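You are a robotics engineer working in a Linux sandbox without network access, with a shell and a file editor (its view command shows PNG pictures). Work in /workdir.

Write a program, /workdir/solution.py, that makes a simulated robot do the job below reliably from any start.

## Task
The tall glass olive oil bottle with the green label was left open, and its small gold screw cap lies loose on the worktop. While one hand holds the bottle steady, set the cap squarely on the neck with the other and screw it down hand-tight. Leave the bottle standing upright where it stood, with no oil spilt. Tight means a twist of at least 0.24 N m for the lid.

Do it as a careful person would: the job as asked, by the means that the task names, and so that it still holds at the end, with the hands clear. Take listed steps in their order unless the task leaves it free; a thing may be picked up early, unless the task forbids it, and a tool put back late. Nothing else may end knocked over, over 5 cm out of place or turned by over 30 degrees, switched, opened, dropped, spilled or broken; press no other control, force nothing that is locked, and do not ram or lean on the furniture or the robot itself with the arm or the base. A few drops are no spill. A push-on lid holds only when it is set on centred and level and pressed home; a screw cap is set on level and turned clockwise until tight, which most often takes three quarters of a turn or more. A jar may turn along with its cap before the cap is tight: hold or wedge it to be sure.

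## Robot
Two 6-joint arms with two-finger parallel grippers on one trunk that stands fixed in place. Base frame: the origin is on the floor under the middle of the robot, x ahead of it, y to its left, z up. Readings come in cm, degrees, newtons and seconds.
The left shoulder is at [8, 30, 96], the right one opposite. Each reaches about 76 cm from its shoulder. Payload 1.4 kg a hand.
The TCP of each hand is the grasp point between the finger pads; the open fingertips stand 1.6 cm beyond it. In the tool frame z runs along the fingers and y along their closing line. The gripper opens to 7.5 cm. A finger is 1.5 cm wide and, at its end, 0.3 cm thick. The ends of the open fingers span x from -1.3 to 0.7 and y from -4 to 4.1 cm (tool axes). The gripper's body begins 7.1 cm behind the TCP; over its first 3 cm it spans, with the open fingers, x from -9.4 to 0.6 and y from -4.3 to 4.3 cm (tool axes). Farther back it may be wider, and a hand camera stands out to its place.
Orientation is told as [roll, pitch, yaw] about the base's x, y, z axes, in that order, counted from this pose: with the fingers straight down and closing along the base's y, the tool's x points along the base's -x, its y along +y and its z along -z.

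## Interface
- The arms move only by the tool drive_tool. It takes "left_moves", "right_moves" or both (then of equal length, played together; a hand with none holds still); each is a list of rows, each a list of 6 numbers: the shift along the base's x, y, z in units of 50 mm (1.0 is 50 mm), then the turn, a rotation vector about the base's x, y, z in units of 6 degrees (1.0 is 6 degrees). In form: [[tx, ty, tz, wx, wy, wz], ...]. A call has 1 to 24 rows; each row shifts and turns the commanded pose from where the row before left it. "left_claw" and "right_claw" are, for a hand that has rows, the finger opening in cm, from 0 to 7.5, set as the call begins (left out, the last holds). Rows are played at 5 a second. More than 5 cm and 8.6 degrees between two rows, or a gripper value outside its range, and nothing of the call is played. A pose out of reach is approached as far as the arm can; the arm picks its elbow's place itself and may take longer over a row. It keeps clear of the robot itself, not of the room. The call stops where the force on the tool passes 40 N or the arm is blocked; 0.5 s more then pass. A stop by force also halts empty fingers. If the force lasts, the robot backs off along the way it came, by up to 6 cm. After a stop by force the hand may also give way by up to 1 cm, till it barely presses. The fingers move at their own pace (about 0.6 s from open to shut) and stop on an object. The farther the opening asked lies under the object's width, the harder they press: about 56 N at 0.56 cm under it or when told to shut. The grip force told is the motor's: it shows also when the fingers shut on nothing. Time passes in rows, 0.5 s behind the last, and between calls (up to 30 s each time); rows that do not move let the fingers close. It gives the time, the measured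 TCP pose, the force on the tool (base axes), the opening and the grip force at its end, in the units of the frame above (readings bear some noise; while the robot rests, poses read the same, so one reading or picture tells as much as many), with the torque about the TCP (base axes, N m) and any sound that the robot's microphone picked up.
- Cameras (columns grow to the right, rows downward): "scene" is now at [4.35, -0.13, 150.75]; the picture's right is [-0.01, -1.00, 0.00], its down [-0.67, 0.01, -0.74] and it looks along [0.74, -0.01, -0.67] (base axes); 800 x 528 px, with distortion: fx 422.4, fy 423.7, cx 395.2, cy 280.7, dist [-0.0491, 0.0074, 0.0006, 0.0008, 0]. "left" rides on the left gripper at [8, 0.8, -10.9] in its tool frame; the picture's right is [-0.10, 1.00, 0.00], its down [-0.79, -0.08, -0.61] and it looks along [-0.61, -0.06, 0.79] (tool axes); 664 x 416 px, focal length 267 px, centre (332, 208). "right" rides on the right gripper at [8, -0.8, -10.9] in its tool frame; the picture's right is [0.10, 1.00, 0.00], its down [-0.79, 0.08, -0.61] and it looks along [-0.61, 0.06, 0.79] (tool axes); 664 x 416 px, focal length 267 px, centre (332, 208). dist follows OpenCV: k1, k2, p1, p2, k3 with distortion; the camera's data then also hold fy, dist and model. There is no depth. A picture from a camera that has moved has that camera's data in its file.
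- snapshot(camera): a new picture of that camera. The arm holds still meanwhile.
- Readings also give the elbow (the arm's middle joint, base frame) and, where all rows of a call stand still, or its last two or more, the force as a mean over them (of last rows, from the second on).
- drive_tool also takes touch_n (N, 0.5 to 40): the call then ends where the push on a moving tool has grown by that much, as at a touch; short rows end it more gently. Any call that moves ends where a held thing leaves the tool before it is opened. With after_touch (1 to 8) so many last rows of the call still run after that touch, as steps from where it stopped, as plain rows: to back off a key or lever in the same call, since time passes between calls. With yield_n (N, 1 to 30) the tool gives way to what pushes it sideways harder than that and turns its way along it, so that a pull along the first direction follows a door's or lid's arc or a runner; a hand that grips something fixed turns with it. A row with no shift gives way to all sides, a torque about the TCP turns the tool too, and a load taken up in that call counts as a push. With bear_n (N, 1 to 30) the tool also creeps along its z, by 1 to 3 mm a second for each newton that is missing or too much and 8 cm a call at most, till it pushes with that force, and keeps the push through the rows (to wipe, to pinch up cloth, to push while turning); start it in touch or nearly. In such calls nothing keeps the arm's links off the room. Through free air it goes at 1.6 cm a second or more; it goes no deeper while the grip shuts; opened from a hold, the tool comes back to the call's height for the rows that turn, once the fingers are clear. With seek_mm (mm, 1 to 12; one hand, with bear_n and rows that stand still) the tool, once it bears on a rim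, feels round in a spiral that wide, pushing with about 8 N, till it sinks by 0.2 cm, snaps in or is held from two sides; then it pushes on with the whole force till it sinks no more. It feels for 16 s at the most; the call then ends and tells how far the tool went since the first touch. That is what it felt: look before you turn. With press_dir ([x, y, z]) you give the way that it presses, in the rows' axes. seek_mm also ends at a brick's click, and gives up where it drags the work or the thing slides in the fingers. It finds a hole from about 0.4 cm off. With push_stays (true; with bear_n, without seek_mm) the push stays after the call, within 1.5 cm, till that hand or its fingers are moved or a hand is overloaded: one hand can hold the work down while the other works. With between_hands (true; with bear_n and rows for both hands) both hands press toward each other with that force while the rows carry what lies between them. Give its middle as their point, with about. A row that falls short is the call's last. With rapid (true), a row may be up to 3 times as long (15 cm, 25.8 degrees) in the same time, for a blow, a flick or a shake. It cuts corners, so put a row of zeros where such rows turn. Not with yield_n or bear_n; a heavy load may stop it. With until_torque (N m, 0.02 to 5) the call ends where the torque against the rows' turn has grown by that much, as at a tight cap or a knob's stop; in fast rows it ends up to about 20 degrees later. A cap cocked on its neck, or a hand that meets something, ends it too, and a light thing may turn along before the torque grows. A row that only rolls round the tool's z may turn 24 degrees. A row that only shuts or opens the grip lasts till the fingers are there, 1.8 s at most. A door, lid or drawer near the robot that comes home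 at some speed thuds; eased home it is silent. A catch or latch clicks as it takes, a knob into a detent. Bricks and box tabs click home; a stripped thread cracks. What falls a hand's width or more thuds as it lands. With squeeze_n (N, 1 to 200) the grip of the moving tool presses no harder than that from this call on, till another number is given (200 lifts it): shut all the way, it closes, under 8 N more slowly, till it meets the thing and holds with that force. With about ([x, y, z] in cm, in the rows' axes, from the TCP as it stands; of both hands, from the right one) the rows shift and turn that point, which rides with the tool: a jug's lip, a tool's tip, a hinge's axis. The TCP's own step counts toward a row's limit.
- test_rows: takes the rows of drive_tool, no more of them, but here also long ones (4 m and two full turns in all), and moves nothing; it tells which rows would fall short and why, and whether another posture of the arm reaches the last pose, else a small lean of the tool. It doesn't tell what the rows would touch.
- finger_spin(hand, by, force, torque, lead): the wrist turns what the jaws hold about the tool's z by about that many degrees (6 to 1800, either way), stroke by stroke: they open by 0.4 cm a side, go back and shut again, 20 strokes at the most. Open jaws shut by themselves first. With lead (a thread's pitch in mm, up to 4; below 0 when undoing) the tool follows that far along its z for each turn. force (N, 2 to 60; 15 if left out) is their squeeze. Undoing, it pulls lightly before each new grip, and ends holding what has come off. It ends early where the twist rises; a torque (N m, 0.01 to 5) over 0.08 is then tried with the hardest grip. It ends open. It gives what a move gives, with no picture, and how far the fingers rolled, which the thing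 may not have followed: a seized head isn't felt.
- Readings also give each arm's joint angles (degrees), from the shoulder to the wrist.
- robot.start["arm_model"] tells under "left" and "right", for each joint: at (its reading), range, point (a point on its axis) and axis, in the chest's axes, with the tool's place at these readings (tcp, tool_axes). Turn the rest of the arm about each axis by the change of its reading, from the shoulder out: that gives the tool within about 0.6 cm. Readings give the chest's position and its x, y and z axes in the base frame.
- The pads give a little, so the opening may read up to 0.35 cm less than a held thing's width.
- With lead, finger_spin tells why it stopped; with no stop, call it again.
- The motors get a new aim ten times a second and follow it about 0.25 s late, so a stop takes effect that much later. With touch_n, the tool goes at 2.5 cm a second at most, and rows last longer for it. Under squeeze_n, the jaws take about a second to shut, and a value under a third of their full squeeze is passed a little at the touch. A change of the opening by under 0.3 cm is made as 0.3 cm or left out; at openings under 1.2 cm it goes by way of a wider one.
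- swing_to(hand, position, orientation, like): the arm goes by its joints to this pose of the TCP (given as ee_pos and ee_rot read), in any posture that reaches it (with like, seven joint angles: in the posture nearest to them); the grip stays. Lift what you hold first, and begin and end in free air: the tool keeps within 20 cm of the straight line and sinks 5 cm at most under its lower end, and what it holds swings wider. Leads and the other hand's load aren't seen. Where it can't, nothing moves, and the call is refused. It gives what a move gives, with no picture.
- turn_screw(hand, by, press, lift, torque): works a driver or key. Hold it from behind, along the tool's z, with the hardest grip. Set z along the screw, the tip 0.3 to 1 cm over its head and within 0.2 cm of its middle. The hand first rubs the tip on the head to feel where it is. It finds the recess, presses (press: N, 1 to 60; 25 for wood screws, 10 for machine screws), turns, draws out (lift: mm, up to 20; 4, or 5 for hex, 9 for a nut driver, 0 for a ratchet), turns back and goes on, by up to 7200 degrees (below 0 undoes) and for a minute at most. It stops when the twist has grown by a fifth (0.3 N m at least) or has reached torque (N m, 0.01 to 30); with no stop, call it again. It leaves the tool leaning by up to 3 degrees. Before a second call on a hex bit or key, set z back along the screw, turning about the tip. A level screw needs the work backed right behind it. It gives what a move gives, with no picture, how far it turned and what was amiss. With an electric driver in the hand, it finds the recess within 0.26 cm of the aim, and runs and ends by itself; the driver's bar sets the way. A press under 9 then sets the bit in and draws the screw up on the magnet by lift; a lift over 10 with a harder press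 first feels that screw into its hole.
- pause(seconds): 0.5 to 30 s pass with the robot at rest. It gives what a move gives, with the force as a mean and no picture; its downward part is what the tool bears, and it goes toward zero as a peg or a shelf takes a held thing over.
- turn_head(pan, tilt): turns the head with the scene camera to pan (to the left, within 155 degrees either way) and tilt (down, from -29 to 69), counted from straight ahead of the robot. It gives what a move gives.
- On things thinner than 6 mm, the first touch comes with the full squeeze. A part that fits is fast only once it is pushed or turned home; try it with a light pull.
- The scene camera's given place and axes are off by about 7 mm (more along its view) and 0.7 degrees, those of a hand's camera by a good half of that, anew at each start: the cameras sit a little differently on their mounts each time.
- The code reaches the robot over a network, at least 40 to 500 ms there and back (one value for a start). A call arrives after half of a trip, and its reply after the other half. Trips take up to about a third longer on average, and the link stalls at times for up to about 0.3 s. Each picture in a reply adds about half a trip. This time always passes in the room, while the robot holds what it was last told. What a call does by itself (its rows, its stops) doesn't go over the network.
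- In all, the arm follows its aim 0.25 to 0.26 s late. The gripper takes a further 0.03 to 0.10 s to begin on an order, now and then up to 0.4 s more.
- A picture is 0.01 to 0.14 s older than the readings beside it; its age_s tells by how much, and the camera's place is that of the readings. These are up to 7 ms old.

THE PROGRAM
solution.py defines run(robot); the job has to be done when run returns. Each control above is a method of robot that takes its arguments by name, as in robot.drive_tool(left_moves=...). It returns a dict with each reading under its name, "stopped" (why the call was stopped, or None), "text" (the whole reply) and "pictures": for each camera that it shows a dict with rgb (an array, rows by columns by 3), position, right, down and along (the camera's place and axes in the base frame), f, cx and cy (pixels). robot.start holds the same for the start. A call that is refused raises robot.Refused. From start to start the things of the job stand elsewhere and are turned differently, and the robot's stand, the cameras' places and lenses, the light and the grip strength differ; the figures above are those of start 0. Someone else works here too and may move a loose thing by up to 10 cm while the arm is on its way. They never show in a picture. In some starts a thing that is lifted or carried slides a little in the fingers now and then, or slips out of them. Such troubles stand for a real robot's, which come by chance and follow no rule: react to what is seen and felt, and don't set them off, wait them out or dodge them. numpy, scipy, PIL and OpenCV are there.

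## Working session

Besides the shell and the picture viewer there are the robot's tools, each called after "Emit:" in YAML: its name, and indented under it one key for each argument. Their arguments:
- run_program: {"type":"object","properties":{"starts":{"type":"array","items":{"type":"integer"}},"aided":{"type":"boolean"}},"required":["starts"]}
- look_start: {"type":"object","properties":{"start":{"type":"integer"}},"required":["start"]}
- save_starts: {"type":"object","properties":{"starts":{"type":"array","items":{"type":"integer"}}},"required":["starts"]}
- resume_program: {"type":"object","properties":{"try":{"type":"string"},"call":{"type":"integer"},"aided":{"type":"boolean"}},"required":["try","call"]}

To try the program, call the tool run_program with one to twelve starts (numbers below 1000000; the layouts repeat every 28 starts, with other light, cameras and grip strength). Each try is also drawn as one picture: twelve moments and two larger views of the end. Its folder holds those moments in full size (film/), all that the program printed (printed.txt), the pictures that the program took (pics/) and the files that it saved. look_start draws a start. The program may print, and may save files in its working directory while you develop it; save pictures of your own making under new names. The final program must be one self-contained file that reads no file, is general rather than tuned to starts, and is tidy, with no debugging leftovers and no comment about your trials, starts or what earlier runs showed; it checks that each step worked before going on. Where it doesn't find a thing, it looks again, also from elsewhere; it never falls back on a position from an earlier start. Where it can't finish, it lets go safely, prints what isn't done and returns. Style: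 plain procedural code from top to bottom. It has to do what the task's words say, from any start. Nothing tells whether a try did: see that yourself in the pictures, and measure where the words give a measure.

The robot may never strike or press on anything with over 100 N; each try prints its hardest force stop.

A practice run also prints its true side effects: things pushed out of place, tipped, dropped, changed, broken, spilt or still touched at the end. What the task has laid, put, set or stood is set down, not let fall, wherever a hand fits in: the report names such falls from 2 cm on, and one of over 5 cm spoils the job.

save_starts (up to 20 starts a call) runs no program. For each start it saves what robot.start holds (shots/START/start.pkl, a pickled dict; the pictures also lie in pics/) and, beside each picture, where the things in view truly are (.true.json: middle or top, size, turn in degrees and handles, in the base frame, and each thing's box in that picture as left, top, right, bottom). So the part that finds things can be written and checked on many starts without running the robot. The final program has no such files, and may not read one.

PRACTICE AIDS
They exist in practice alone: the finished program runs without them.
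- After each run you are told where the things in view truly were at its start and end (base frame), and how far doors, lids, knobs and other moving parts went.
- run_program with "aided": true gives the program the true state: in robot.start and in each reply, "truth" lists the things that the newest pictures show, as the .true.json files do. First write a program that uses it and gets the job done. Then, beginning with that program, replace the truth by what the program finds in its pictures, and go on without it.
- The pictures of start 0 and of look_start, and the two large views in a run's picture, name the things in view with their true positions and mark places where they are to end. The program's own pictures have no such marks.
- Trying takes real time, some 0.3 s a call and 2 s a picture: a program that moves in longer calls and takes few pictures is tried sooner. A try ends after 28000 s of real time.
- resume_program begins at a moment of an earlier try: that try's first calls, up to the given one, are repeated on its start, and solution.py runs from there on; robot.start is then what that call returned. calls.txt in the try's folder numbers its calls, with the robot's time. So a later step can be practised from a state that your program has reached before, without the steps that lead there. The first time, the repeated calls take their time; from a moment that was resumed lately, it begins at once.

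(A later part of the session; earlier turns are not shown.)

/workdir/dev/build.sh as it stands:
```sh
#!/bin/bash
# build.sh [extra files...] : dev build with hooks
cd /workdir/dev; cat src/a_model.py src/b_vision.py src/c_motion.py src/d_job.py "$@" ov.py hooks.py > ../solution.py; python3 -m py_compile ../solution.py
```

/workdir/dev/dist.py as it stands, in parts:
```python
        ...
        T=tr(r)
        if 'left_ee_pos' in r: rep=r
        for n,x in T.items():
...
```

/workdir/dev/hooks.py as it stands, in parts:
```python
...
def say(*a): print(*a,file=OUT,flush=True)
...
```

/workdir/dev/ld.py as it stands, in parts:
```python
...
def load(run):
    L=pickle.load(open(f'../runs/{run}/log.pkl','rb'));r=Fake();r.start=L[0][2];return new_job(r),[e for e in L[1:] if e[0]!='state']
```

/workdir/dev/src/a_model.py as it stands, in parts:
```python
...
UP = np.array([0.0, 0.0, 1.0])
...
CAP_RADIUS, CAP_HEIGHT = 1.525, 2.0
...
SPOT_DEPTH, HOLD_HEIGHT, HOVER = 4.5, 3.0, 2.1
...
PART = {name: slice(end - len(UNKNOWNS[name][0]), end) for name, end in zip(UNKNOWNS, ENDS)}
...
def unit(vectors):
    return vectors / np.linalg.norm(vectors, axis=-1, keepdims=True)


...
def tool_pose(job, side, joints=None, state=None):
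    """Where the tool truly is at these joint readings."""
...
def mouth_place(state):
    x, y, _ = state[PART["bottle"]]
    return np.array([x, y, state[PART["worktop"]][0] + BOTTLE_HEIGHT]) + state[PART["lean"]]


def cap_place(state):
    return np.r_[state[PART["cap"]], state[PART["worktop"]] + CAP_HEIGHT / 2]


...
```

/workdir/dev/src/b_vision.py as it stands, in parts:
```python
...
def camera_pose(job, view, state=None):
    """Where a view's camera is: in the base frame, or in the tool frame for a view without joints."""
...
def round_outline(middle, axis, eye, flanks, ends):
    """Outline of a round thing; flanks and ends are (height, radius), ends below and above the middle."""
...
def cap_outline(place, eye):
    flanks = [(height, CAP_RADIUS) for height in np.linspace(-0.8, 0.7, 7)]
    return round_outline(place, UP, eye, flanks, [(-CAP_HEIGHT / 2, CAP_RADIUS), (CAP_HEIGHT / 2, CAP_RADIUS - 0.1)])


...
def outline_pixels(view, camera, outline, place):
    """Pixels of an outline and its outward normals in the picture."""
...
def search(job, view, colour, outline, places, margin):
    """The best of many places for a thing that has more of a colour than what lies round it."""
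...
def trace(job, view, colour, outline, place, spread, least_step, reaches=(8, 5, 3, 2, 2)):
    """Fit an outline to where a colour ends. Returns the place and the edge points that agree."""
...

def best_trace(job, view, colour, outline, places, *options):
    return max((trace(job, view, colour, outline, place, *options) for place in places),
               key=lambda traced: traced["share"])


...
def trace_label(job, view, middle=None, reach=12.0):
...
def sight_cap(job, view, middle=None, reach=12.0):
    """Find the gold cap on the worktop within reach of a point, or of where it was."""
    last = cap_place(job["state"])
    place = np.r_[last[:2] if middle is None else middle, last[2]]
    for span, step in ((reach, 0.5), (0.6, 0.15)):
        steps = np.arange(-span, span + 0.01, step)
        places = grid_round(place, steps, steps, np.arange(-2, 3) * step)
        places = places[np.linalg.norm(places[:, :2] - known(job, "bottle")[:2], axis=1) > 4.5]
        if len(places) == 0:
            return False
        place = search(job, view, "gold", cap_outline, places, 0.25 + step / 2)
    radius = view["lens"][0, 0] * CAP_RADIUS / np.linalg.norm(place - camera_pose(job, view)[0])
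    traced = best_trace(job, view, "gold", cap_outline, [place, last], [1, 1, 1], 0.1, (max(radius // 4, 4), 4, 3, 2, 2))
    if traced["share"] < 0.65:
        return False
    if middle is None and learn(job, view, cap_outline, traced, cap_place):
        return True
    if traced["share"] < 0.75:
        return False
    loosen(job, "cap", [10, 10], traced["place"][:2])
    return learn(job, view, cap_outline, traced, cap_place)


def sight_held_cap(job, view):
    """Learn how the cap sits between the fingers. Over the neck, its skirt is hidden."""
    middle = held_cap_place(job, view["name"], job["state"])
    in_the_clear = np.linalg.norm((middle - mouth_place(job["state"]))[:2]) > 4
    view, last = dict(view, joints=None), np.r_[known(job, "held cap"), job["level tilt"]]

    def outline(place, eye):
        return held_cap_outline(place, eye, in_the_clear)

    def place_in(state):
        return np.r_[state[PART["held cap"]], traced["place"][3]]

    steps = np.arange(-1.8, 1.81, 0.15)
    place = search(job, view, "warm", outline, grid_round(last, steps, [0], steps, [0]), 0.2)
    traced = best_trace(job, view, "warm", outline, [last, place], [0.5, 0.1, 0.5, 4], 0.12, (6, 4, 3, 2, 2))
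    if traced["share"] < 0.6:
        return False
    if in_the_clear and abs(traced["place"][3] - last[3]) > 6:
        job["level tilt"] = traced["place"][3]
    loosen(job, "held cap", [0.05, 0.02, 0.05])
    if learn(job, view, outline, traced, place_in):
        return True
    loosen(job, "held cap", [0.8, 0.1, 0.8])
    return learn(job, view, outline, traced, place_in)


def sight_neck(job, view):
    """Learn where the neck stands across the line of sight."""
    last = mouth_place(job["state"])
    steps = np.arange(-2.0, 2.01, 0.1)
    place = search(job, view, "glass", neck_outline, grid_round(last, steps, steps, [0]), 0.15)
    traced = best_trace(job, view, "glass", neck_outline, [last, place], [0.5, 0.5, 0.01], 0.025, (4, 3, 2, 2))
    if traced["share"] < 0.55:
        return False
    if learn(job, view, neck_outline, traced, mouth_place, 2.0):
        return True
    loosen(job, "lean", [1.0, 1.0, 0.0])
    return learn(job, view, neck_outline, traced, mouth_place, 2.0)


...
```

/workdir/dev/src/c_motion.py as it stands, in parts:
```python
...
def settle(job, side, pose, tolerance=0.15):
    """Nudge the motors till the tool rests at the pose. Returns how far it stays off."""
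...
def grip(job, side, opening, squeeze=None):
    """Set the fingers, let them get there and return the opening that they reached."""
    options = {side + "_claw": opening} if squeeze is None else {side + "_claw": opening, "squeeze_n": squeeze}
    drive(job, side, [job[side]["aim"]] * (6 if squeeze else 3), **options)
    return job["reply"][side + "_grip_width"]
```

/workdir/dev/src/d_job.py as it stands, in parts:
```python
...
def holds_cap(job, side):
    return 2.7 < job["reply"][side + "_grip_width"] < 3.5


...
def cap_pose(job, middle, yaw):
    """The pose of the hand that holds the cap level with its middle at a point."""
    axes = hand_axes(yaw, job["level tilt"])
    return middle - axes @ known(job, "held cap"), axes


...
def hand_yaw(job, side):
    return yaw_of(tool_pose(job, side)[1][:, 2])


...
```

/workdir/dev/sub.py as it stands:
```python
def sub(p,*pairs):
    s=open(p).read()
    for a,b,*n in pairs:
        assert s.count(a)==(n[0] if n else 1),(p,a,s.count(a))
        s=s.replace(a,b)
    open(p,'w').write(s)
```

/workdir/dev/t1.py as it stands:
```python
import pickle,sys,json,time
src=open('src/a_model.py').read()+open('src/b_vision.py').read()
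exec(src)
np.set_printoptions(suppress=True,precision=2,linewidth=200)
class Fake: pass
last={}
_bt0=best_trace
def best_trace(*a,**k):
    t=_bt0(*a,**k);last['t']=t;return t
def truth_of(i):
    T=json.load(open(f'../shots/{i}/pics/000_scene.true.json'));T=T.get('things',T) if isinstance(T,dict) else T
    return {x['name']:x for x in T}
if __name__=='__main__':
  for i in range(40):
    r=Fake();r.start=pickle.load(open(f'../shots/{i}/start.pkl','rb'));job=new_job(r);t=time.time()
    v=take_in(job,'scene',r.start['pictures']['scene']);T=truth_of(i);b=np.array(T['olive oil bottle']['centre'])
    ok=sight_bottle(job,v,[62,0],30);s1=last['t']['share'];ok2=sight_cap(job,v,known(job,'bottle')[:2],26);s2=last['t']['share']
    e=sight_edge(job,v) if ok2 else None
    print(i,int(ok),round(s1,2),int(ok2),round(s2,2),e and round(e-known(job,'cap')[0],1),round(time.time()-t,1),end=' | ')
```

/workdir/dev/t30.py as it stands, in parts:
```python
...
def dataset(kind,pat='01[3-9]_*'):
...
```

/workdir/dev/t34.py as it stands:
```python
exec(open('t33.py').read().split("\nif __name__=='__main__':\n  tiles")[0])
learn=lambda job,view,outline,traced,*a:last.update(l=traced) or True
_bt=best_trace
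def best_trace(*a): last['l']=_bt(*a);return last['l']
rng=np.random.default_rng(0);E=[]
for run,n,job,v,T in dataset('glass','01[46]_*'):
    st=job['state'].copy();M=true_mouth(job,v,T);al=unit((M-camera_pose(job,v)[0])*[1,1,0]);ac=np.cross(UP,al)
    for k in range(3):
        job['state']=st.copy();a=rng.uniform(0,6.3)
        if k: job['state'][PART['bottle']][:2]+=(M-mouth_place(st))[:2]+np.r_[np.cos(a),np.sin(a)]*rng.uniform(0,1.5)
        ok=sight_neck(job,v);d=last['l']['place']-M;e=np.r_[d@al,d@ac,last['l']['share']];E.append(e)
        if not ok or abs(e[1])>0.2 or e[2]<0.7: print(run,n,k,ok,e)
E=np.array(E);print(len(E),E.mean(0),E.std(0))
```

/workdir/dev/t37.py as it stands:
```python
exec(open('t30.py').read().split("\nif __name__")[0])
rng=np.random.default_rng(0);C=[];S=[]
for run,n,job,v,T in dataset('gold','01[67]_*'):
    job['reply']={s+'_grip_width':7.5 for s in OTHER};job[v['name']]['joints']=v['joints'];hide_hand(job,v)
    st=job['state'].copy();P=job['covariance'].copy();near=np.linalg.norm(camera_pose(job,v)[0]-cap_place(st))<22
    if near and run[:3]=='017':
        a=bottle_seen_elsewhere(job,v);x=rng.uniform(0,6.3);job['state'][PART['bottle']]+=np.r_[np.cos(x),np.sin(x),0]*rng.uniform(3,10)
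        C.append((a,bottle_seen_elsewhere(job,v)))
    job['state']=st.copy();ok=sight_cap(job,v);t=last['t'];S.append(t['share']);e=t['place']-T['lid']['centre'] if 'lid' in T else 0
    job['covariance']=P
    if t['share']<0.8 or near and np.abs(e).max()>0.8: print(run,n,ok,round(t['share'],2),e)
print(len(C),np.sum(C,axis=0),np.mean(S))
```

View /tmp/m.png

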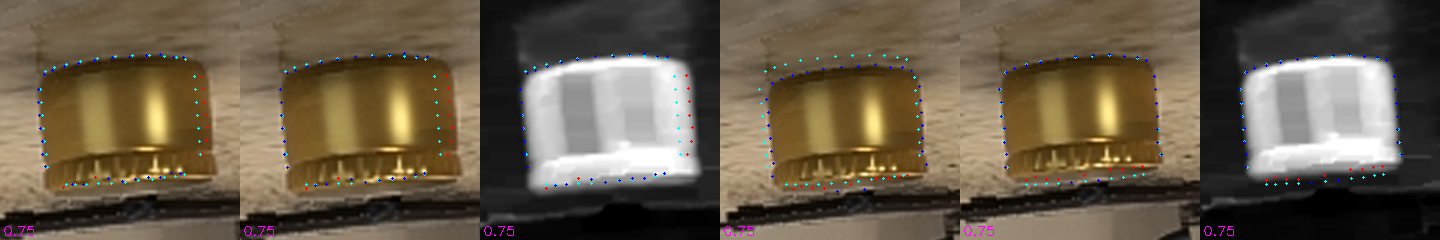

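```bash
cd /workdir/dev; cat > t38.py <<'E'
exec(open('t30.py').read().split("\nif __name__")[0])
D=[]
for run,n,job,v,T in dataset('gold','01[67]_*'):
    st=job['state'].copy();cam=camera_pose(job,v)
    if np.linalg.norm(cam[0]-cap_place(st))>22 or 'lid' not in T: continue
    D.append((dict(job,state=st),v,np.array(T['lid']['centre'])+[0.3,0,0],np.degrees(np.arcsin(unit(cam[0]-cap_place(st))[2]))))
el=np.array([d[3] for d in D]);print(len(D),np.percentile(el,[0,25,50,75,100]))
for h,r,hb in ((1.0,1.425,-1),(0.92,1.525,-1),(0.9,1.525,-1),(0.92,1.6,-1),(0.86,1.6,-1),(0.85,1.525,-1)):
    def o(place,eye): return round_outline(place,UP,eye,[(x,CAP_RADIUS) for x in np.linspace(-0.8,0.7,7)],[(hb,CAP_RADIUS),(h,r)])
    R=[]
    for job,v,c,e in D:
        t=trace(job,v,'gold',o,c,[1,1,1],0.1,(9,4,3,2,2));px,nn=outline_pixels(v,camera_pose(job,v),o,t['place']);res=np.sum((t['edges']-px)*nn,axis=1)
        R.append([t['share'],np.median(res[:14]),np.median(res[14:25]),np.median(res[25:]),*(t['place']-c)])
    R=np.array(R);print(h,r,'low',R[el<12].mean(0),'high',R[el>=12].mean(0),R[:,0].min())
E
python3 t38.py
```

```text
96 [ 5.03  7.85 14.72 16.02 24.98]
1.0 1.425 low [ 0.9   0.24 -0.09 -0.7  -0.1  -0.05  0.02] high [ 0.99  0.22 -0.1  -0.09 -0.05 -0.03  0.03] 0.75
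0.92 1.525 low [ 0.91 -0.01  0.04 -0.3  -0.24 -0.06  0.06] high [ 0.99 -0.01  0.03  0.02 -0.24 -0.06  0.12] 0.7222222222222222
0.9 1.525 low [ 0.91 -0.04  0.07 -0.2  -0.26 -0.06  0.06] high [ 0.99 -0.09  0.09  0.07 -0.31 -0.06  0.15] 0.75
0.92 1.6 low [ 0.92  0.02  0.02 -0.3  -0.22 -0.06  0.05] high [ 0.99  0.09 -0.03 -0.03 -0.16 -0.04  0.08] 0.7777777777777778
0.86 1.6 low [ 0.88 -0.05  0.07 -0.1  -0.26 -0.07  0.06] high [ 0.99 -0.15  0.14  0.15 -0.36 -0.07  0.17] 0.75
0.85 1.525 low [ 0.87 -0.06  0.08 -0.07 -0.27 -0.07  0.07] high [ 0.99 -0.3   0.27  0.19 -0.48 -0.08  0.23] 0.7222222222222222
```

```bash
cd /workdir/dev; python3 - <<'E'
from sub import sub
sub('src/b_vision.py',('''    return round_outline(place, UP, eye, flanks, [(-CAP_HEIGHT / 2, CAP_RADIUS), (CAP_HEIGHT / 2, CAP_RADIUS - 0.1)])
''','''    return round_outline(place, UP, eye, flanks, [(-CAP_HEIGHT / 2, CAP_RADIUS), (0.93, CAP_RADIUS + 0.03)])
'''),('''def best_trace(job, view, colour, outline, places, *options):
    return max((trace(job, view, colour, outline, place, *options) for place in places),
               key=lambda traced: traced["share"])
''','''def best_trace(job, view, colour, outline, expected, found, *options):
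    """Trace from where a thing is expected, or from where it was found if that fits clearly better."""
    first, second = (trace(job, view, colour, outline, place, *options) for place in (expected, found))
    return second if second["share"] > first["share"] + 0.07 else first
'''),('cap_outline, [place, last], [1','cap_outline, last, place, [1'),('outline, [last, place], [0.5, 0.1','outline, last, place, [0.5, 0.1'),('neck_outline, [last, place], [0.5','neck_outline, last, place, [0.5'))
E
python3 t37.py; python3 t34.py | tail -3; python3 t1.py | tr '|' '\n' | awk '$2==1 && $4==1' | wc -l; cat xlib.py; grep -n "" ../runs/017_start116/calls.txt | sed -n 45,62p | tr '\n' ';'; ../dev/lg.sh 017_start116 '' 100 | grep -E "^#(4[5-9]|5[0-9]) |REL" | cut -c1-70
```

```text
016_start104 #8 True 0.69 [0.58 0.12 0.03]
016_start109 #8 True 0.74 [ 0.44  0.34 -0.01]
017_start115 #32 True 0.78 [-0.06 -0.16  0.03]
017_start117 #44 True 0.75 [ 0.61 -0.14  0.23]
53 [ 0 34] 0.9728395061728397
016_start104 #54 1 False [-0.12  0.01  0.54]
016_start104 #54 2 True [0.09 0.03 0.64]
174 [-0.17 -0.02  0.88] [0.22 0.04 0.11]
0
def sight_held_cap(job,side,view): return True
def save(job,name):
    _pk.dump({k:v for k,v in job.items() if k!='robot'},open(name+'.pkl','wb'));say('saved',name,'at call',job['robot'].n)
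def resume(robot,path):
    job=_pk.load(open('/workdir/runs/'+path+'.pkl','rb'));job['robot']=robot;return job
def rel():
    b=np.array(TRUTH['olive oil bottle']['centre'])+14.4*UP;return np.array(TRUTH['lid']['centre'])-b
def capmid(job,side): return held_cap_place(job,side,job['state'])[:3]
45:45 114.4 s drive_tool;46:46 116.9 s drive_tool;47:47 119.3 s drive_tool;48:48 122.1 s drive_tool;49:49 124.6 s drive_tool;50:50 127.0 s drive_tool;51:51 127.1 s snapshot;52:52 131.2 s drive_tool;53:53 131.3 s snapshot;54:54 137.0 s drive_tool;55:55 137.8 s drive_tool;56:56 137.9 s snapshot;57:57 141.8 s drive_tool;58:58 141.9 s snapshot;59:59 144.9 s drive_tool;60:60 147.5 s drive_tool;61:61 150.2 s drive_tool;62:62 150.3 s snapshot;#45 t114.4 r n9 p [56.63 4.91 94.05] a [-0.5 0.1 -0.2] F [-2. -3. 1.] 
#46 t116.9 r n9 p [56.57 5.1 93.75] a [-0.2 0.4 -0.5] F [-3. -4. 1.] T
#47 t119.3 r n9 p [56.58 5.06 94.06] a [-0.6 -0.2 -0. ] F [-2. -4. 1.]
#48 t122.1 r n11 p [62.07 5.07 94.31] a [-0.4 -0.1 0.1] F [-6. -4. 1.]
#49 t124.6 r n9 p [62.1 5.06 94.05] a [-0.1 0.3 -0.2] F [-4. -2. 1.] T
#50 t127.0 r n6 p [62.1 5.05 93.81] a [-0.2 0.8 -0.5] F [-7. -5. 2.] T
#51 look left True oli[62.0, 5.0, 105.4] y-90 t0 lid[56.9, 0.8, 122.0]
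#52 t131.2 l n15 p [62.12 5.03 122.05] a [3. 3.4 -0.2] F [-4. 2. -1.] 
#53 look left True oli[62.0, 5.0, 105.4] y-90 t0 lid[62.0, 4.8, 122.0]
#55 t137.8 l n25 p [62.31 5.51 121.97] a [-50.7 3.3 0.1] F [-4. 1. -3.
#56 look left True oli[62.0, 5.0, 105.4] y-90 t0 lid[62.1, 5.2, 121.8]
#57 t141.8 l n15 p [62.3 5.23 121.58] a [-23.9 3.4 0. ] F [1. 0. 0.] T
#58 look left True oli[62.0, 5.0, 105.4] y-90 t0 lid[62.1, 4.9, 121.4]
#59 t144.9 l n9 p [62.16 5.33 121.49] a [-23.7 4.1 0.1] F [-1. 1. -2.]
 REL True est [-0.07 0. 1.58] true [-0.04 0.09 1.5 ] held [0.1 -0.02 0
 REL True est [-0.11 -0.04 -0.39] true [-0.09 -0.05 -0.3 ] held [0.14 
 REL True est [-0.03 -0.03 -0.37] true [-0.09 -0.05 -0.3 ] held [0.13 
 REL True est [0.35 0.2 -0.73] true [0.19 0.07 -0.6 ] held [0.66 0.01 Traceback (most recent call last):
  File "/workdir/dev/t1.py", line 17, in <module>
    ok=sight_bottle(job,v,[62,0],30);s1=last['t']['share'];ok2=sight_cap(job,v,known(job,'bottle')[:2],26);s2=last['t']['share']
                                        ~~~~^^^^^
KeyError: 't'
```

```bash
cd /workdir/dev; python3 - <<'E'
from sub import sub
sub('t1.py',("def truth_of","_tl0=trace_label\ndef trace_label(*a,**k):\n    t=_tl0(*a,**k);last['t']=t;return t\ndef truth_of"))
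E
python3 t1.py | tr '|' '\n' | awk '$2==1 && $4==1' | wc -l
cat > slide.py <<'E'
import re,glob,sys,os
for d in sorted(sum([glob.glob('/workdir/runs/'+p+'*') for p in sys.argv[1:]],[])):
    if not os.path.exists(d+'/log.txt'): continue
    L=open(d+'/log.txt').read().split('\n');ws=[];ts=[];on=False;side=None;held=[];B=[]
    for l in L:
        if 'take_cap True' in l: on=True;ws=[];ts=[];side=prev
        if 'REL' in l: on=False
        m=re.match(r'#\d+ t[\d.]+ (l|r) .* w ([\d.]+)',l)
        if m:
            prev=m[1]
            if on and m[1]==side: ws.append(m[2]);t=re.search(r'lid\[.*\] y-?\d+ t(\d+)',l);ts.append(t[1] if t else '.')
        m=re.search(r'oli\[([^\]]*)\]',l)
        if m: B.append([float(x) for x in m[1].split(',')])
    mv=max(abs(b[0]-B[0][0])+abs(b[1]-B[0][1]) for b in B) if B else 0
    print(os.path.basename(d),'w',sorted(set(ws)),'tilt',''.join(ts),'bottle',round(mv,1))
E
python3 slide.py 016 017
```

```text
40
016_start100 w ['3.13'] tilt 010000000 bottle 0.5
016_start101 w ['3.14'] tilt 1100111 bottle 0.7
016_start102 w [] tilt  bottle 0.0
016_start103 w ['3.16'] tilt 00100011 bottle 0.4
016_start104 w ['3.17'] tilt 01300001 bottle 0.2
016_start105 w ['3.14', '3.17'] tilt 0000100000000 bottle 0.3
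016_start106 w ['3.15'] tilt 01000110 bottle 0.4
016_start107 w ['3.12', '3.16', '3.2'] tilt 1447233323232 bottle 0.3
016_start108 w ['3.16'] tilt 0366656 bottle 0.2
016_start109 w ['3.15'] tilt 1111110 bottle 0.2
016_start110 w ['3.13'] tilt 110000000000 bottle 0.3
016_start111 w ['3.12', '3.13'] tilt 0122322 bottle 0.3
017_start102 w ['3.15'] tilt 100001010110 bottle 0.2
017_start112 w ['3.12'] tilt 111101.11111 bottle 0.2
017_start113 w ['3.17'] tilt 00222232 bottle 0.4
017_start115 w ['3.17'] tilt 1010143322 bottle 0.2
017_start116 w ['3.17'] tilt 1111001 bottle 0.4
017_start117 w ['3.12'] tilt 21101010 bottle 0.2
017_start118 w ['3.15'] tilt 000000 bottle 0.3
017_start119 w ['3.15'] tilt 000001110100 bottle 0.4
017_start120 w ['3.2'] tilt 10004433 bottle 0.5
017_start121 w ['3.13'] tilt 000010011 bottle 0.5
017_start122 w ['3.16'] tilt 0001.001.1 bottle 0.6
017_start123 w ['3.12', '3.16'] tilt 13671111101110 bottle 0.2
```

```bash
cd /workdir/dev; cat > mkx.py <<'E'
"mkx.py start:experiment ... -> x.py (fault injection, dev only)"
import sys,pickle
T={}
for a in sys.argv[1:]:
    s,e=a.split(':');S=pickle.load(open(f'../shots/{s}/start.pkl','rb'));T[str(list(S['left_ee_pos'])+list(S['right_ee_pos']))]=e
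open('x.py','w').write('XT='+repr(T)+'''
XS={}
def xp(job):
    S=job['robot'].start;return XT.get(str(list(S['left_ee_pos'])+list(S['right_ee_pos'])),'none').split(',')
def once(job,name):
    e=xp(job)
    if e[0]==name and name not in XS: XS[name]=1;say('INJECT',e);print('INJECT',e);return [float(x) for x in e[1:]] or [0]
def xdrop(job,side):
    grip(job,side,3.7);grip(job,side,0.0,25);say('dropped',TRUTH.get('lid'))
_go,_take,_hold,_sink,_neck,_wait=go,take_cap,hold_bottle,sink_cap,sight_neck,wait_beside_neck
def go(job,side,pose,*a,**k):
    _go(job,side,pose,*a,**k);e=xp(job)
    if e[0]=='drop' and 'drop' not in XS and job['carrier']==side and holds_cap(job,side) and job['level tilt']<float(e[2]) and tool_pose(job,side)[0][2]-job['taken at'][0][2]>float(e[1]):
        once(job,'drop');xdrop(job,side)
def take_cap(job,side,*a):
    e=once(job,'capmove')
    if e: job['state'][PART['cap']]+=e
    e=once(job,'botmove0')
    if e: job['state'][PART['bottle']][:2]+=e
    return _take(job,side,*a)
def hold_bottle(job,side):
    e=once(job,'botmove')
    if e: job['state'][PART['bottle']][:2]+=e
    return _hold(job,side)
def sink_cap(job,side):
    e=once(job,'cock')
    if e:
        job['level tilt']+=e[0];settle(job,side,cap_pose(job,mouth_place(job['state'])+(HOVER-0.3)*UP,hand_yaw(job,side)),0.12)
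    if once(job,'drophover'): xdrop(job,side)
    return _sink(job,side)
''')
E
python3 mkx.py 4:cock,8 11:cock,15 23:cock,-12 6:drop,1,20 7:drop,15,20 8:drop,27,20 9:drophover 12:capmove,6,-6 13:botmove,-3,8 15:botmove,5,-7 17:drop,0.6,90 14:none; ./build.sh x.py; python3 mock.py 4 6 12 13 2>&1 | cut -c1-100
```

```text
INJECT ['cock', '8']
The cap was turned by 179 degrees, up to a twist of 0.50 N m.
4 217 plan_fetch ('left',) ('right', ((19.566420132826494), 40, 0.3)) ["plan_hold ('right',) (array(
INJECT ['drop', '1', '20']
The cap was turned by 229 degrees, up to a twist of 0.50 N m.
6 214 plan_fetch ('right',) ('right', ((15.158967009687865), 40, 0.3)) ["plan_hold ('left',) (array(
INJECT ['capmove', '6', '-6']
The cap was turned by 209 degrees, up to a twist of 0.50 N m.
12 221 plan_fetch ('left',) ('right', ((13.78106528144372), 40, 0.3)) ["plan_hold ('right',) (array(
INJECT ['botmove', '-3', '8']
The cap was turned by 209 degrees, up to a twist of 0.50 N m.
13 213 plan_fetch ('left',) ('right', ((13.77031583431275), 40, 0.3)) ["plan_hold ('right',) (array(
```

```bash
cd /workdir; wc -l solution.py dev/src/*; cat dev/src/d_job.py
```

```text
  1420 solution.py
   283 dev/src/a_model.py
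   416 dev/src/b_vision.py
   178 dev/src/c_motion.py
   444 dev/src/d_job.py
  2741 total

# ---------------------------------------------------------------- finding the things

def park_pose(side, yaw=10, tilt=60):
    sign = 1 if side == "left" else -1
    return np.array([36.0, 28.0 * sign, 105.0]), hand_axes(-yaw * sign, tilt)


def views_round(job):
    """Pictures of the worktop from more and more places."""
    yield look(job, "scene")
    for side in OTHER:
        for yaw in (40, 10):
            travel(job, side, park_pose(side, yaw, 35))
            yield look(job, side)
        travel(job, side, park_pose(side))
    if "head pan, tilt" in job["robot"].start:
        for pan in (25, -25, 0):
            job["robot"].turn_head(pan=pan, tilt=42)
            yield look(job, "scene")


def find_things(job):
    found_bottle = False
    for view in views_round(job):
        found_bottle = found_bottle or sight_bottle(job, view, [62.0, 0.0], 30)
        if found_bottle and sight_cap(job, view, known(job, "bottle")[:2], 26):
            job["edge"] = sight_edge(job, view) or job["edge"]
            return
    raise Trouble("the cap is nowhere to be seen" if found_bottle else "the bottle is nowhere to be seen")


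def survey(job, side):
    """Show a hand's camera the bottle, the cap and the worktop's edge from nearby."""
    label = label_place(job["state"])[:3]
    yaw = outward(job, side, label)
    for back, rise, tilt in ((20, 5, 32), (17, 7, 38), (23, 3, 28), (14, 9, 42)):
        pose = label - back * heading(yaw) + rise * UP, hand_axes(yaw, tilt)
        if not reaches(job, side, pose):
            continue
        travel(job, side, pose)
        view = look(job, side)
        if sight_bottle(job, view):
            sight_cap(job, view)
            job["edge"] = sight_edge(job, view) or job["edge"]
            return
    raise Trouble(f"the {side} hand's camera does not find the bottle")


def look_round(job):
    find_things(job)
    for side in OTHER:
        go(job, side, park_pose(side))
    for side in OTHER:
        survey(job, side)
        travel(job, side, park_pose(side))


# ---------------------------------------------------------------- planning the grips

def stroke_range(job, side, tilt):
    """The least and the greatest yaw at which a hand of this tilt reaches over the neck."""
    mouth = mouth_place(job["state"])
    straight = outward(job, side, mouth)
    yaws = [yaw for yaw in straight + np.arange(-30, 31, 5)
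            if reaches(job, side, (mouth + (HOVER + 0.3) * UP, hand_axes(yaw, tilt)))]
    return (min(yaws), max(yaws)) if yaws else (straight, straight)


def plan_capper(job):
    """The hand that screws the cap on, and its tilt."""
    side = "left" if known(job, "bottle")[1] > 2.5 else "right"
    for least_range in (39, 29, 19):
        for tilt in (3, 0, -3, 7, -6, 11) + ((-9,) if least_range < 20 else ()):
            if np.ptp(stroke_range(job, side, tilt)) > least_range:
                return side, tilt
    raise Trouble("the bottle's neck is out of reach")


def grip_pose(job, cap, yaw, tilt, short):
    """The pose that takes the cap by its flanks, short of its axis, with the fingers just clear of the worktop."""
    slant, depth = np.radians(tilt), cap @ heading(known(job, "room yaw")[0]) - job["edge"]
    height = 0.3 + 0.7 * np.cos(slant) + max(1.45 * np.sin(slant), -depth * np.sin(slant))
    return cap + (max(height, 1.3) - CAP_HEIGHT / 2) * UP - short * heading(yaw), hand_axes(yaw, tilt)


def plan_grip(job, side, cap, tilts, shorts=(0.25,)):
    """The roomiest yaw, tilt and shortness at which a hand can take or leave the cap, or None."""
    straight, choices = outward(job, side, cap), []
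    for tilt, aside, short in itertools.product(tilts, (0, 10, -10, 20, -20, 30, -30), shorts):
        pose = grip_pose(job, cap, straight + aside, tilt, short)
        free = min(worktop_room(job, pose, 7), bottle_room(job, pose) - 0.5)
        if free > 0.7:
            worth = min(free, 2.5) - short - abs(aside) / 50 - abs(tilt - tilts[0]) / 50
            choices.append((worth, pose, (straight + aside, tilt, short)))
    for _, pose, way in sorted(choices, key=lambda choice: -choice[0]):
        if reaches(job, side, (pose[0] + 1.5 * UP + 0.3 * heading(way[0]), pose[1]), pose):
            return way
    return None


def plan_fetch(job, capper, tilt):
    """A hand, the way it takes the cap, and the pose in which it leaves it near the worktop's edge."""
    cap, ahead = cap_place(job["state"]), heading(known(job, "room yaw")[0])
    across = np.cross(UP, ahead)
    beside = (cap[:2] - known(job, "bottle")[:2]) @ across[:2]
    near_edge = cap + (job["edge"] + SPOT_DEPTH - cap @ ahead) * ahead
    offsets = sorted(np.sign(beside) * np.arange(11, 24, 2.0), key=lambda offset: abs(offset - beside))
    spots = [near_edge + (offset - beside) * across for offset in offsets]
    for side in sorted(OTHER, reverse=bool(beside < 0)):
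        take = plan_grip(job, side, cap, (40, 45, 50, 60, 35, 30, 25), (0.3, 0.7))
        for spot in spots if take else []:
            leave = plan_grip(job, side, spot, take[1:2], take[2:])
            if leave and plan_grip(job, capper, spot, [tilt]):
                return side, take, grip_pose(job, spot, *leave)
    raise Trouble("the cap is out of reach")


# ---------------------------------------------------------------- taking the cap

def holds_cap(job, side):
    return 2.7 < job["reply"][side + "_grip_width"] < 3.5


def back_off(job, side, back, rise=0.0):
    """Open the fingers and draw them straight back."""
    if job["reply"][side + "_grip_width"] < OPEN - 0.2:
        grip(job, side, OPEN)
    position, axes = tool_pose(job, side)
    go(job, side, (position - back * axes[:, 2] + rise * UP, axes), 1.5)


def take_cap(job, side, yaw, tilt, short):
    """Close in on the cap under the hand's camera and grip it. False, with the hand clear, if that fails."""
    ahead, planned = heading(yaw), known(job, "cap")
    looking = hand_axes(yaw, max(tilt, 30))
    for back, rise in ((7, 7), (2.5, 3.2)):
        travel(job, side, (cap_place(job["state"]) - back * ahead + rise * UP, looking))
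        view = look(job, side)
        if bottle_seen_elsewhere(job, view) or not sight_cap(job, view) or has_moved(job, "cap", planned):
            travel(job, side, park_pose(side))
            look_round(job)
            return False
    pose = grip_pose(job, cap_place(job["state"]), yaw, tilt, short)
    before = pose[0] - 2.0 * pose[1][:, 2] + 1.0 * UP, pose[1]
    go(job, side, before, 1.5)
    go(job, side, pose, 0.6)
    settle(job, side, pose)
    grip(job, side, 0.0, CARRY_SQUEEZE)
    loosen(job, "cap", [0.7, 0.7])
    position, axes = tool_pose(job, side)
    forget(job, "held cap", axes.T @ (cap_place(job["state"]) - position) * [1, 0, 1])
    job["level tilt"] = -np.degrees(np.arcsin(axes[2, 2]))
    if holds_cap(job, side):
        job["carrier"], job["taken at"] = side, (position, axes)
        return True
    back_off(job, side, 4.0, 2.0)
    return False


def fetch_cap(job, capper, tilt):
    """Move the cap to the worktop's edge, where a level hand has room for its camera."""
    side, take, leave = plan_fetch(job, capper, tilt)
    if take_cap(job, side, *take):
        position, axes = tool_pose(job, side)
        leave = np.r_[leave[0][:2], position[2]], leave[1]
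        go(job, side, (position + 1.2 * UP, axes), 0.6)
        go(job, side, (leave[0] + 1.2 * UP, leave[1]), 1.5)
        go(job, side, leave, 0.4)
        settle(job, side, leave)
        if holds_cap(job, side):
            loosen(job, "cap", [0.5, 0.5], held_cap_place(job, side, job["state"])[:2])
        back_off(job, side, 4.0, 2.0)
    if side != capper:
        travel(job, side, park_pose(side))


def pick_up_cap(job):
    """Get the cap into a level hand. Returns that hand."""
    for _ in range(8):
        side, tilt = plan_capper(job)
        way = plan_grip(job, side, cap_place(job["state"]), [tilt])
        if way is None:
            fetch_cap(job, side, tilt)
        elif take_cap(job, side, *way):
            return side
    raise Trouble("the cap could not be gripped")


# ---------------------------------------------------------------- holding the bottle

def plan_hold(job, side):
    label = label_place(job["state"])
    inward = np.sign(outward(job, side, label[:3]) - label[3])
    for askew, short in ((0, 0.5), (0, 1.0), (4, 1.0), (8, 1.0), (10, 1.5), (12, 2.0)):
        yaw = label[3] + inward * askew
        pose = label[:3] + (HOLD_HEIGHT - LABEL_MIDDLE) * UP - short * heading(yaw), hand_axes(yaw, 0)
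        if reaches(job, side, (pose[0] + 0.3 * heading(yaw), pose[1])):
            return pose
    raise Trouble("the bottle is out of the other hand's reach")


def hold_bottle(job, side):
    for _ in range(4):
        planned = known(job, "bottle")
        for back in (14.0, 8.0):
            position, axes = plan_hold(job, side)
            travel(job, side, (position - back * axes[:, 2] + 5 * UP, axes))
            if not sight_bottle(job, look(job, side)) or has_moved(job, "bottle", planned):
                survey(job, side)
                break
        else:
            position, axes = plan_hold(job, side)
            go(job, side, (position - 5.5 * axes[:, 2], axes), 1.5)
            settle(job, side, (position - 5.5 * axes[:, 2], axes))
            go(job, side, (position, axes), 1.0)
            settle(job, side, (position, axes))
            if 5.8 < grip(job, side, 0.0, HOLD_SQUEEZE) < 6.9:
                loosen(job, "lean", [0.25, 0.25, 0.03])
                return
            back_off(job, side, 8.0)
    raise Trouble("the bottle could not be gripped")


# ---------------------------------------------------------------- carrying the cap

def cap_pose(job, middle, yaw):
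    """The pose of the hand that holds the cap level with its middle at a point."""
    axes = hand_axes(yaw, job["level tilt"])
    return middle - axes @ known(job, "held cap"), axes


def cap_height(job, side):
    """How far the held cap's middle is above the mouth."""
    return held_cap_place(job, side, job["state"])[2] - mouth_place(job["state"])[2]


def over_neck(job, side):
    """Whether the held cap is lower than it could be if it stood on the rim."""
    return cap_height(job, side) < RIM - 0.45


def hand_yaw(job, side):
    return yaw_of(tool_pose(job, side)[1][:, 2])


def cap_sits_well(job, side):
    """Whether the cap is seen squarely between the pads."""
    if not holds_cap(job, side) or not any(sight_held_cap(job, look(job, side)) for _ in range(2)):
        return False
    down, _, ahead = known(job, "held cap")
    return -0.7 < down < 1.1 and -1.0 < ahead < 0.9 and np.ptp(stroke_range(job, side, job["level tilt"])) > 19


def wait_beside_neck(job, side):
    mouth = mouth_place(job["state"])
    yaw = outward(job, side, mouth)
    across = np.cross(UP, heading(yaw))
    aside = np.sign((cap_place(job["state"]) - mouth) @ across) * across
    go(job, side, cap_pose(job, mouth + 6 * aside - 3 * heading(yaw) + (HOVER + 0.5) * UP, yaw))


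def lift_cap(job, side):
    position, axes = tool_pose(job, side)
    go(job, side, (position + 2 * UP, axes), 0.7)
    if holds_cap(job, side):
        go(job, side, (position + (BOTTLE_HEIGHT - 6) * UP, axes))
    if holds_cap(job, side):
        wait_beside_neck(job, side)


def put_down_cap(job, side):
    """Take the cap back to where it was picked up."""
    position, axes = job["taken at"]
    height = max(known(job, "worktop")[0] + CAP_HEIGHT / 2 + known(job, "held cap")[0], position[2] - 0.3)
    go(job, side, (np.r_[position[:2], min(tool_pose(job, side)[0][2], height + BOTTLE_HEIGHT - 6)], axes))
    go(job, side, (np.r_[position[:2], height + 1.5], axes))
    go(job, side, (np.r_[position[:2], height], axes), 0.4, touching=True)
    loosen(job, "cap", [1.0, 1.0], held_cap_place(job, side, job["state"])[:2])
    back_off(job, side, 4.0, 2.0)


# ---------------------------------------------------------------- setting the cap on

def line_up(job, side):
    """Hover over the neck and sight it from several sides, till the cap hangs right over it."""
    low, high = stroke_range(job, side, job["level tilt"])
    middle, sightings = (low + high) / 2, 0
    for yaw in (high - 3, low + 3, middle):
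        go(job, side, cap_pose(job, mouth_place(job["state"]) + HOVER * UP, yaw), 1.5)
        if not holds_cap(job, side):
            return False
        view = look(job, side)
        sightings += sight_neck(job, view)
    if not sight_held_cap(job, view) or sightings < 2:
        return False
    settle(job, side, cap_pose(job, mouth_place(job["state"]) + (HOVER - 0.5) * UP, middle), 0.12)
    return holds_cap(job, side)


def cap_is_down(job, side):
    """Whether the held cap is seen to sit down over the neck."""
    return any(sight_held_cap(job, look(job, side)) for _ in range(2)) and over_neck(job, side)


def sink_cap(job, side):
    """Lower the cap with a light push, twisting it to and fro and feeling round till it slips over the neck."""
    middle = hand_yaw(job, side)
    tries = [(0, 0), (0.2, 0), (-0.2, 0), (0, 0.15), (0, -0.15), (0.4, 0.05), (-0.4, -0.05), (0, 0)]
    for twist in (0, -8, 8, -8, 8, -8, 8, -8, 8, -8, 8, 0):
        height = cap_height(job, side)
        if over_neck(job, side) or not tries or not holds_cap(job, side):
            break
        offset = turn(UP * middle) @ np.r_[tries[0], max(height - 1.0, SEAT - 0.2)]
        go(job, side, cap_pose(job, mouth_place(job["state"]) + offset, middle + twist), 0.8, touching=True)
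        if cap_height(job, side) > height - 0.4:
            tries.pop(0)
    if not holds_cap(job, side) or not over_neck(job, side):
        return False
    middle_of_cap = held_cap_place(job, side, job["state"])
    seat = np.r_[middle_of_cap[:2], mouth_place(job["state"])[2] + SEAT - 0.2]
    go(job, side, cap_pose(job, seat, hand_yaw(job, side) - 4), 0.8, touching=True)
    if not cap_is_down(job, side):
        return False
    observe(job, lambda state: (held_cap_place(job, side, state) - mouth_place(state))[:2], np.eye(2) * 0.1 ** 2)
    return True


def set_on(job, side):
    """Get the held cap onto the neck's thread."""
    for _ in range(3):
        if not cap_sits_well(job, side):
            return False
        if line_up(job, side) and sink_cap(job, side):
            return True
        if not holds_cap(job, side):
            return False
        go(job, side, cap_pose(job, mouth_place(job["state"]) + HOVER * UP, hand_yaw(job, side)), 0.5, touching=True)
        if over_neck(job, side):
            return True     # it does not lift off, so the thread has taken it
        wait_beside_neck(job, side)
    return False


# ---------------------------------------------------------------- screwing the cap down

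def twist_cap(job, side, yaw):
    """Swing the hand about the neck. Returns the twist that it feels against a clockwise turn."""
    go(job, side, cap_pose(job, mouth_place(job["state"]) + SEAT * UP, yaw), 2.5, touching=True)
    return job["reply"][side + "_wrist_torque"][2]


def grip_afresh(job, side, yaw, squeeze):
    """Let go of the cap on the neck and take it again from another side. Returns the wrist's own friction."""
    grip(job, side, 5.0)
    forget(job, "held cap", [0.3, 0.0, 0.0])
    friction = -twist_cap(job, side, yaw)
    settle(job, side, cap_pose(job, mouth_place(job["state"]) + SEAT * UP, yaw), 0.6)
    grip(job, side, 0.0, squeeze)
    if not holds_cap(job, side):
        raise Trouble("the cap is no longer on the neck")
    return friction


def screw_down(job, side):
    """Turn the cap clockwise in strokes till it stays hard to turn. Returns how far it was turned."""
    low, high = stroke_range(job, side, job["level tilt"])
    turned, squeeze, frictions, twists = 0.0, TURN_SQUEEZE, [], [0.0]
    while turned < 900:
        frictions.append(grip_afresh(job, side, high, squeeze))
        yaw = high
        while yaw > low + 4:
            step = min(9 if max(twists[-2:]) > SNUG_TWIST else 20, yaw - low)
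            yaw, turned = yaw - step, turned + step
            twists.append(twist_cap(job, side, yaw) - max(np.mean(frictions), 0))
            if min(twists[-2:]) > SNUG_TWIST and np.mean(twists[-2:]) > TIGHT_TWIST:
                return turned, max(twists[-2:])
        if turned > 360 or twists[-2] > SNUG_TWIST:
            squeeze += 6    # the pads may be slipping
    raise Trouble("the cap does not get tight")


# ---------------------------------------------------------------- the job

def withdraw(job, side):
    """Put down or let go of what a hand holds, and park it."""
    if side == job["carrier"] and holds_cap(job, side):
        put_down_cap(job, side)
    elif room(job, side, tool_pose(job, side)) < 2.5:
        back_off(job, side, 10.0)
    elif job["reply"][side + "_grip_width"] < OPEN - 0.2:
        grip(job, side, OPEN)
    travel(job, side, park_pose(side))


def clear_hands(job):
    """Withdraw both hands. One that carries the cap goes last; else the upper one leaves first."""
    for side in sorted(OTHER, key=lambda side: (side == job["carrier"], -tool_pose(job, side)[0][2])):
        try:
            withdraw(job, side)
        except (Trouble, job["robot"].Refused) as trouble:
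            print(f"The {side} hand stays where it is:", trouble)


def bring_cap_onto_neck(job):
    """Returns the hand that has set the cap on, while the other holds the bottle."""
    look_round(job)
    side = pick_up_cap(job)
    lift_cap(job, side)
    if not cap_sits_well(job, side):
        raise Trouble("the cap does not sit well in the fingers")
    hold_bottle(job, OTHER[side])
    if not set_on(job, side):
        raise Trouble("the cap does not go onto the neck")
    job["carrier"] = None
    return side


def close_bottle(job):
    for side in OTHER:
        take_in(job, side, job["robot"].start["pictures"][side])
    for attempts_left in reversed(range(5)):
        try:
            side = bring_cap_onto_neck(job)
            break
        except Trouble as trouble:
            if attempts_left == 0:
                raise
            print("Starting afresh:", trouble)
            clear_hands(job)
    turned, twist = screw_down(job, side)
    if not cap_is_down(job, side):
        raise Trouble("the cap is not seen to sit right down on the neck")
    return turned, twist


def run(robot):
    job = new_job(robot)
    try:
        turned, twist = close_bottle(job)
        print(f"The cap was turned by {turned:.0f} degrees, up to a twist of {twist:.2f} N m.")
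    except (Trouble, robot.Refused) as trouble:
        print("Not done:", trouble)
    clear_hands(job)
```

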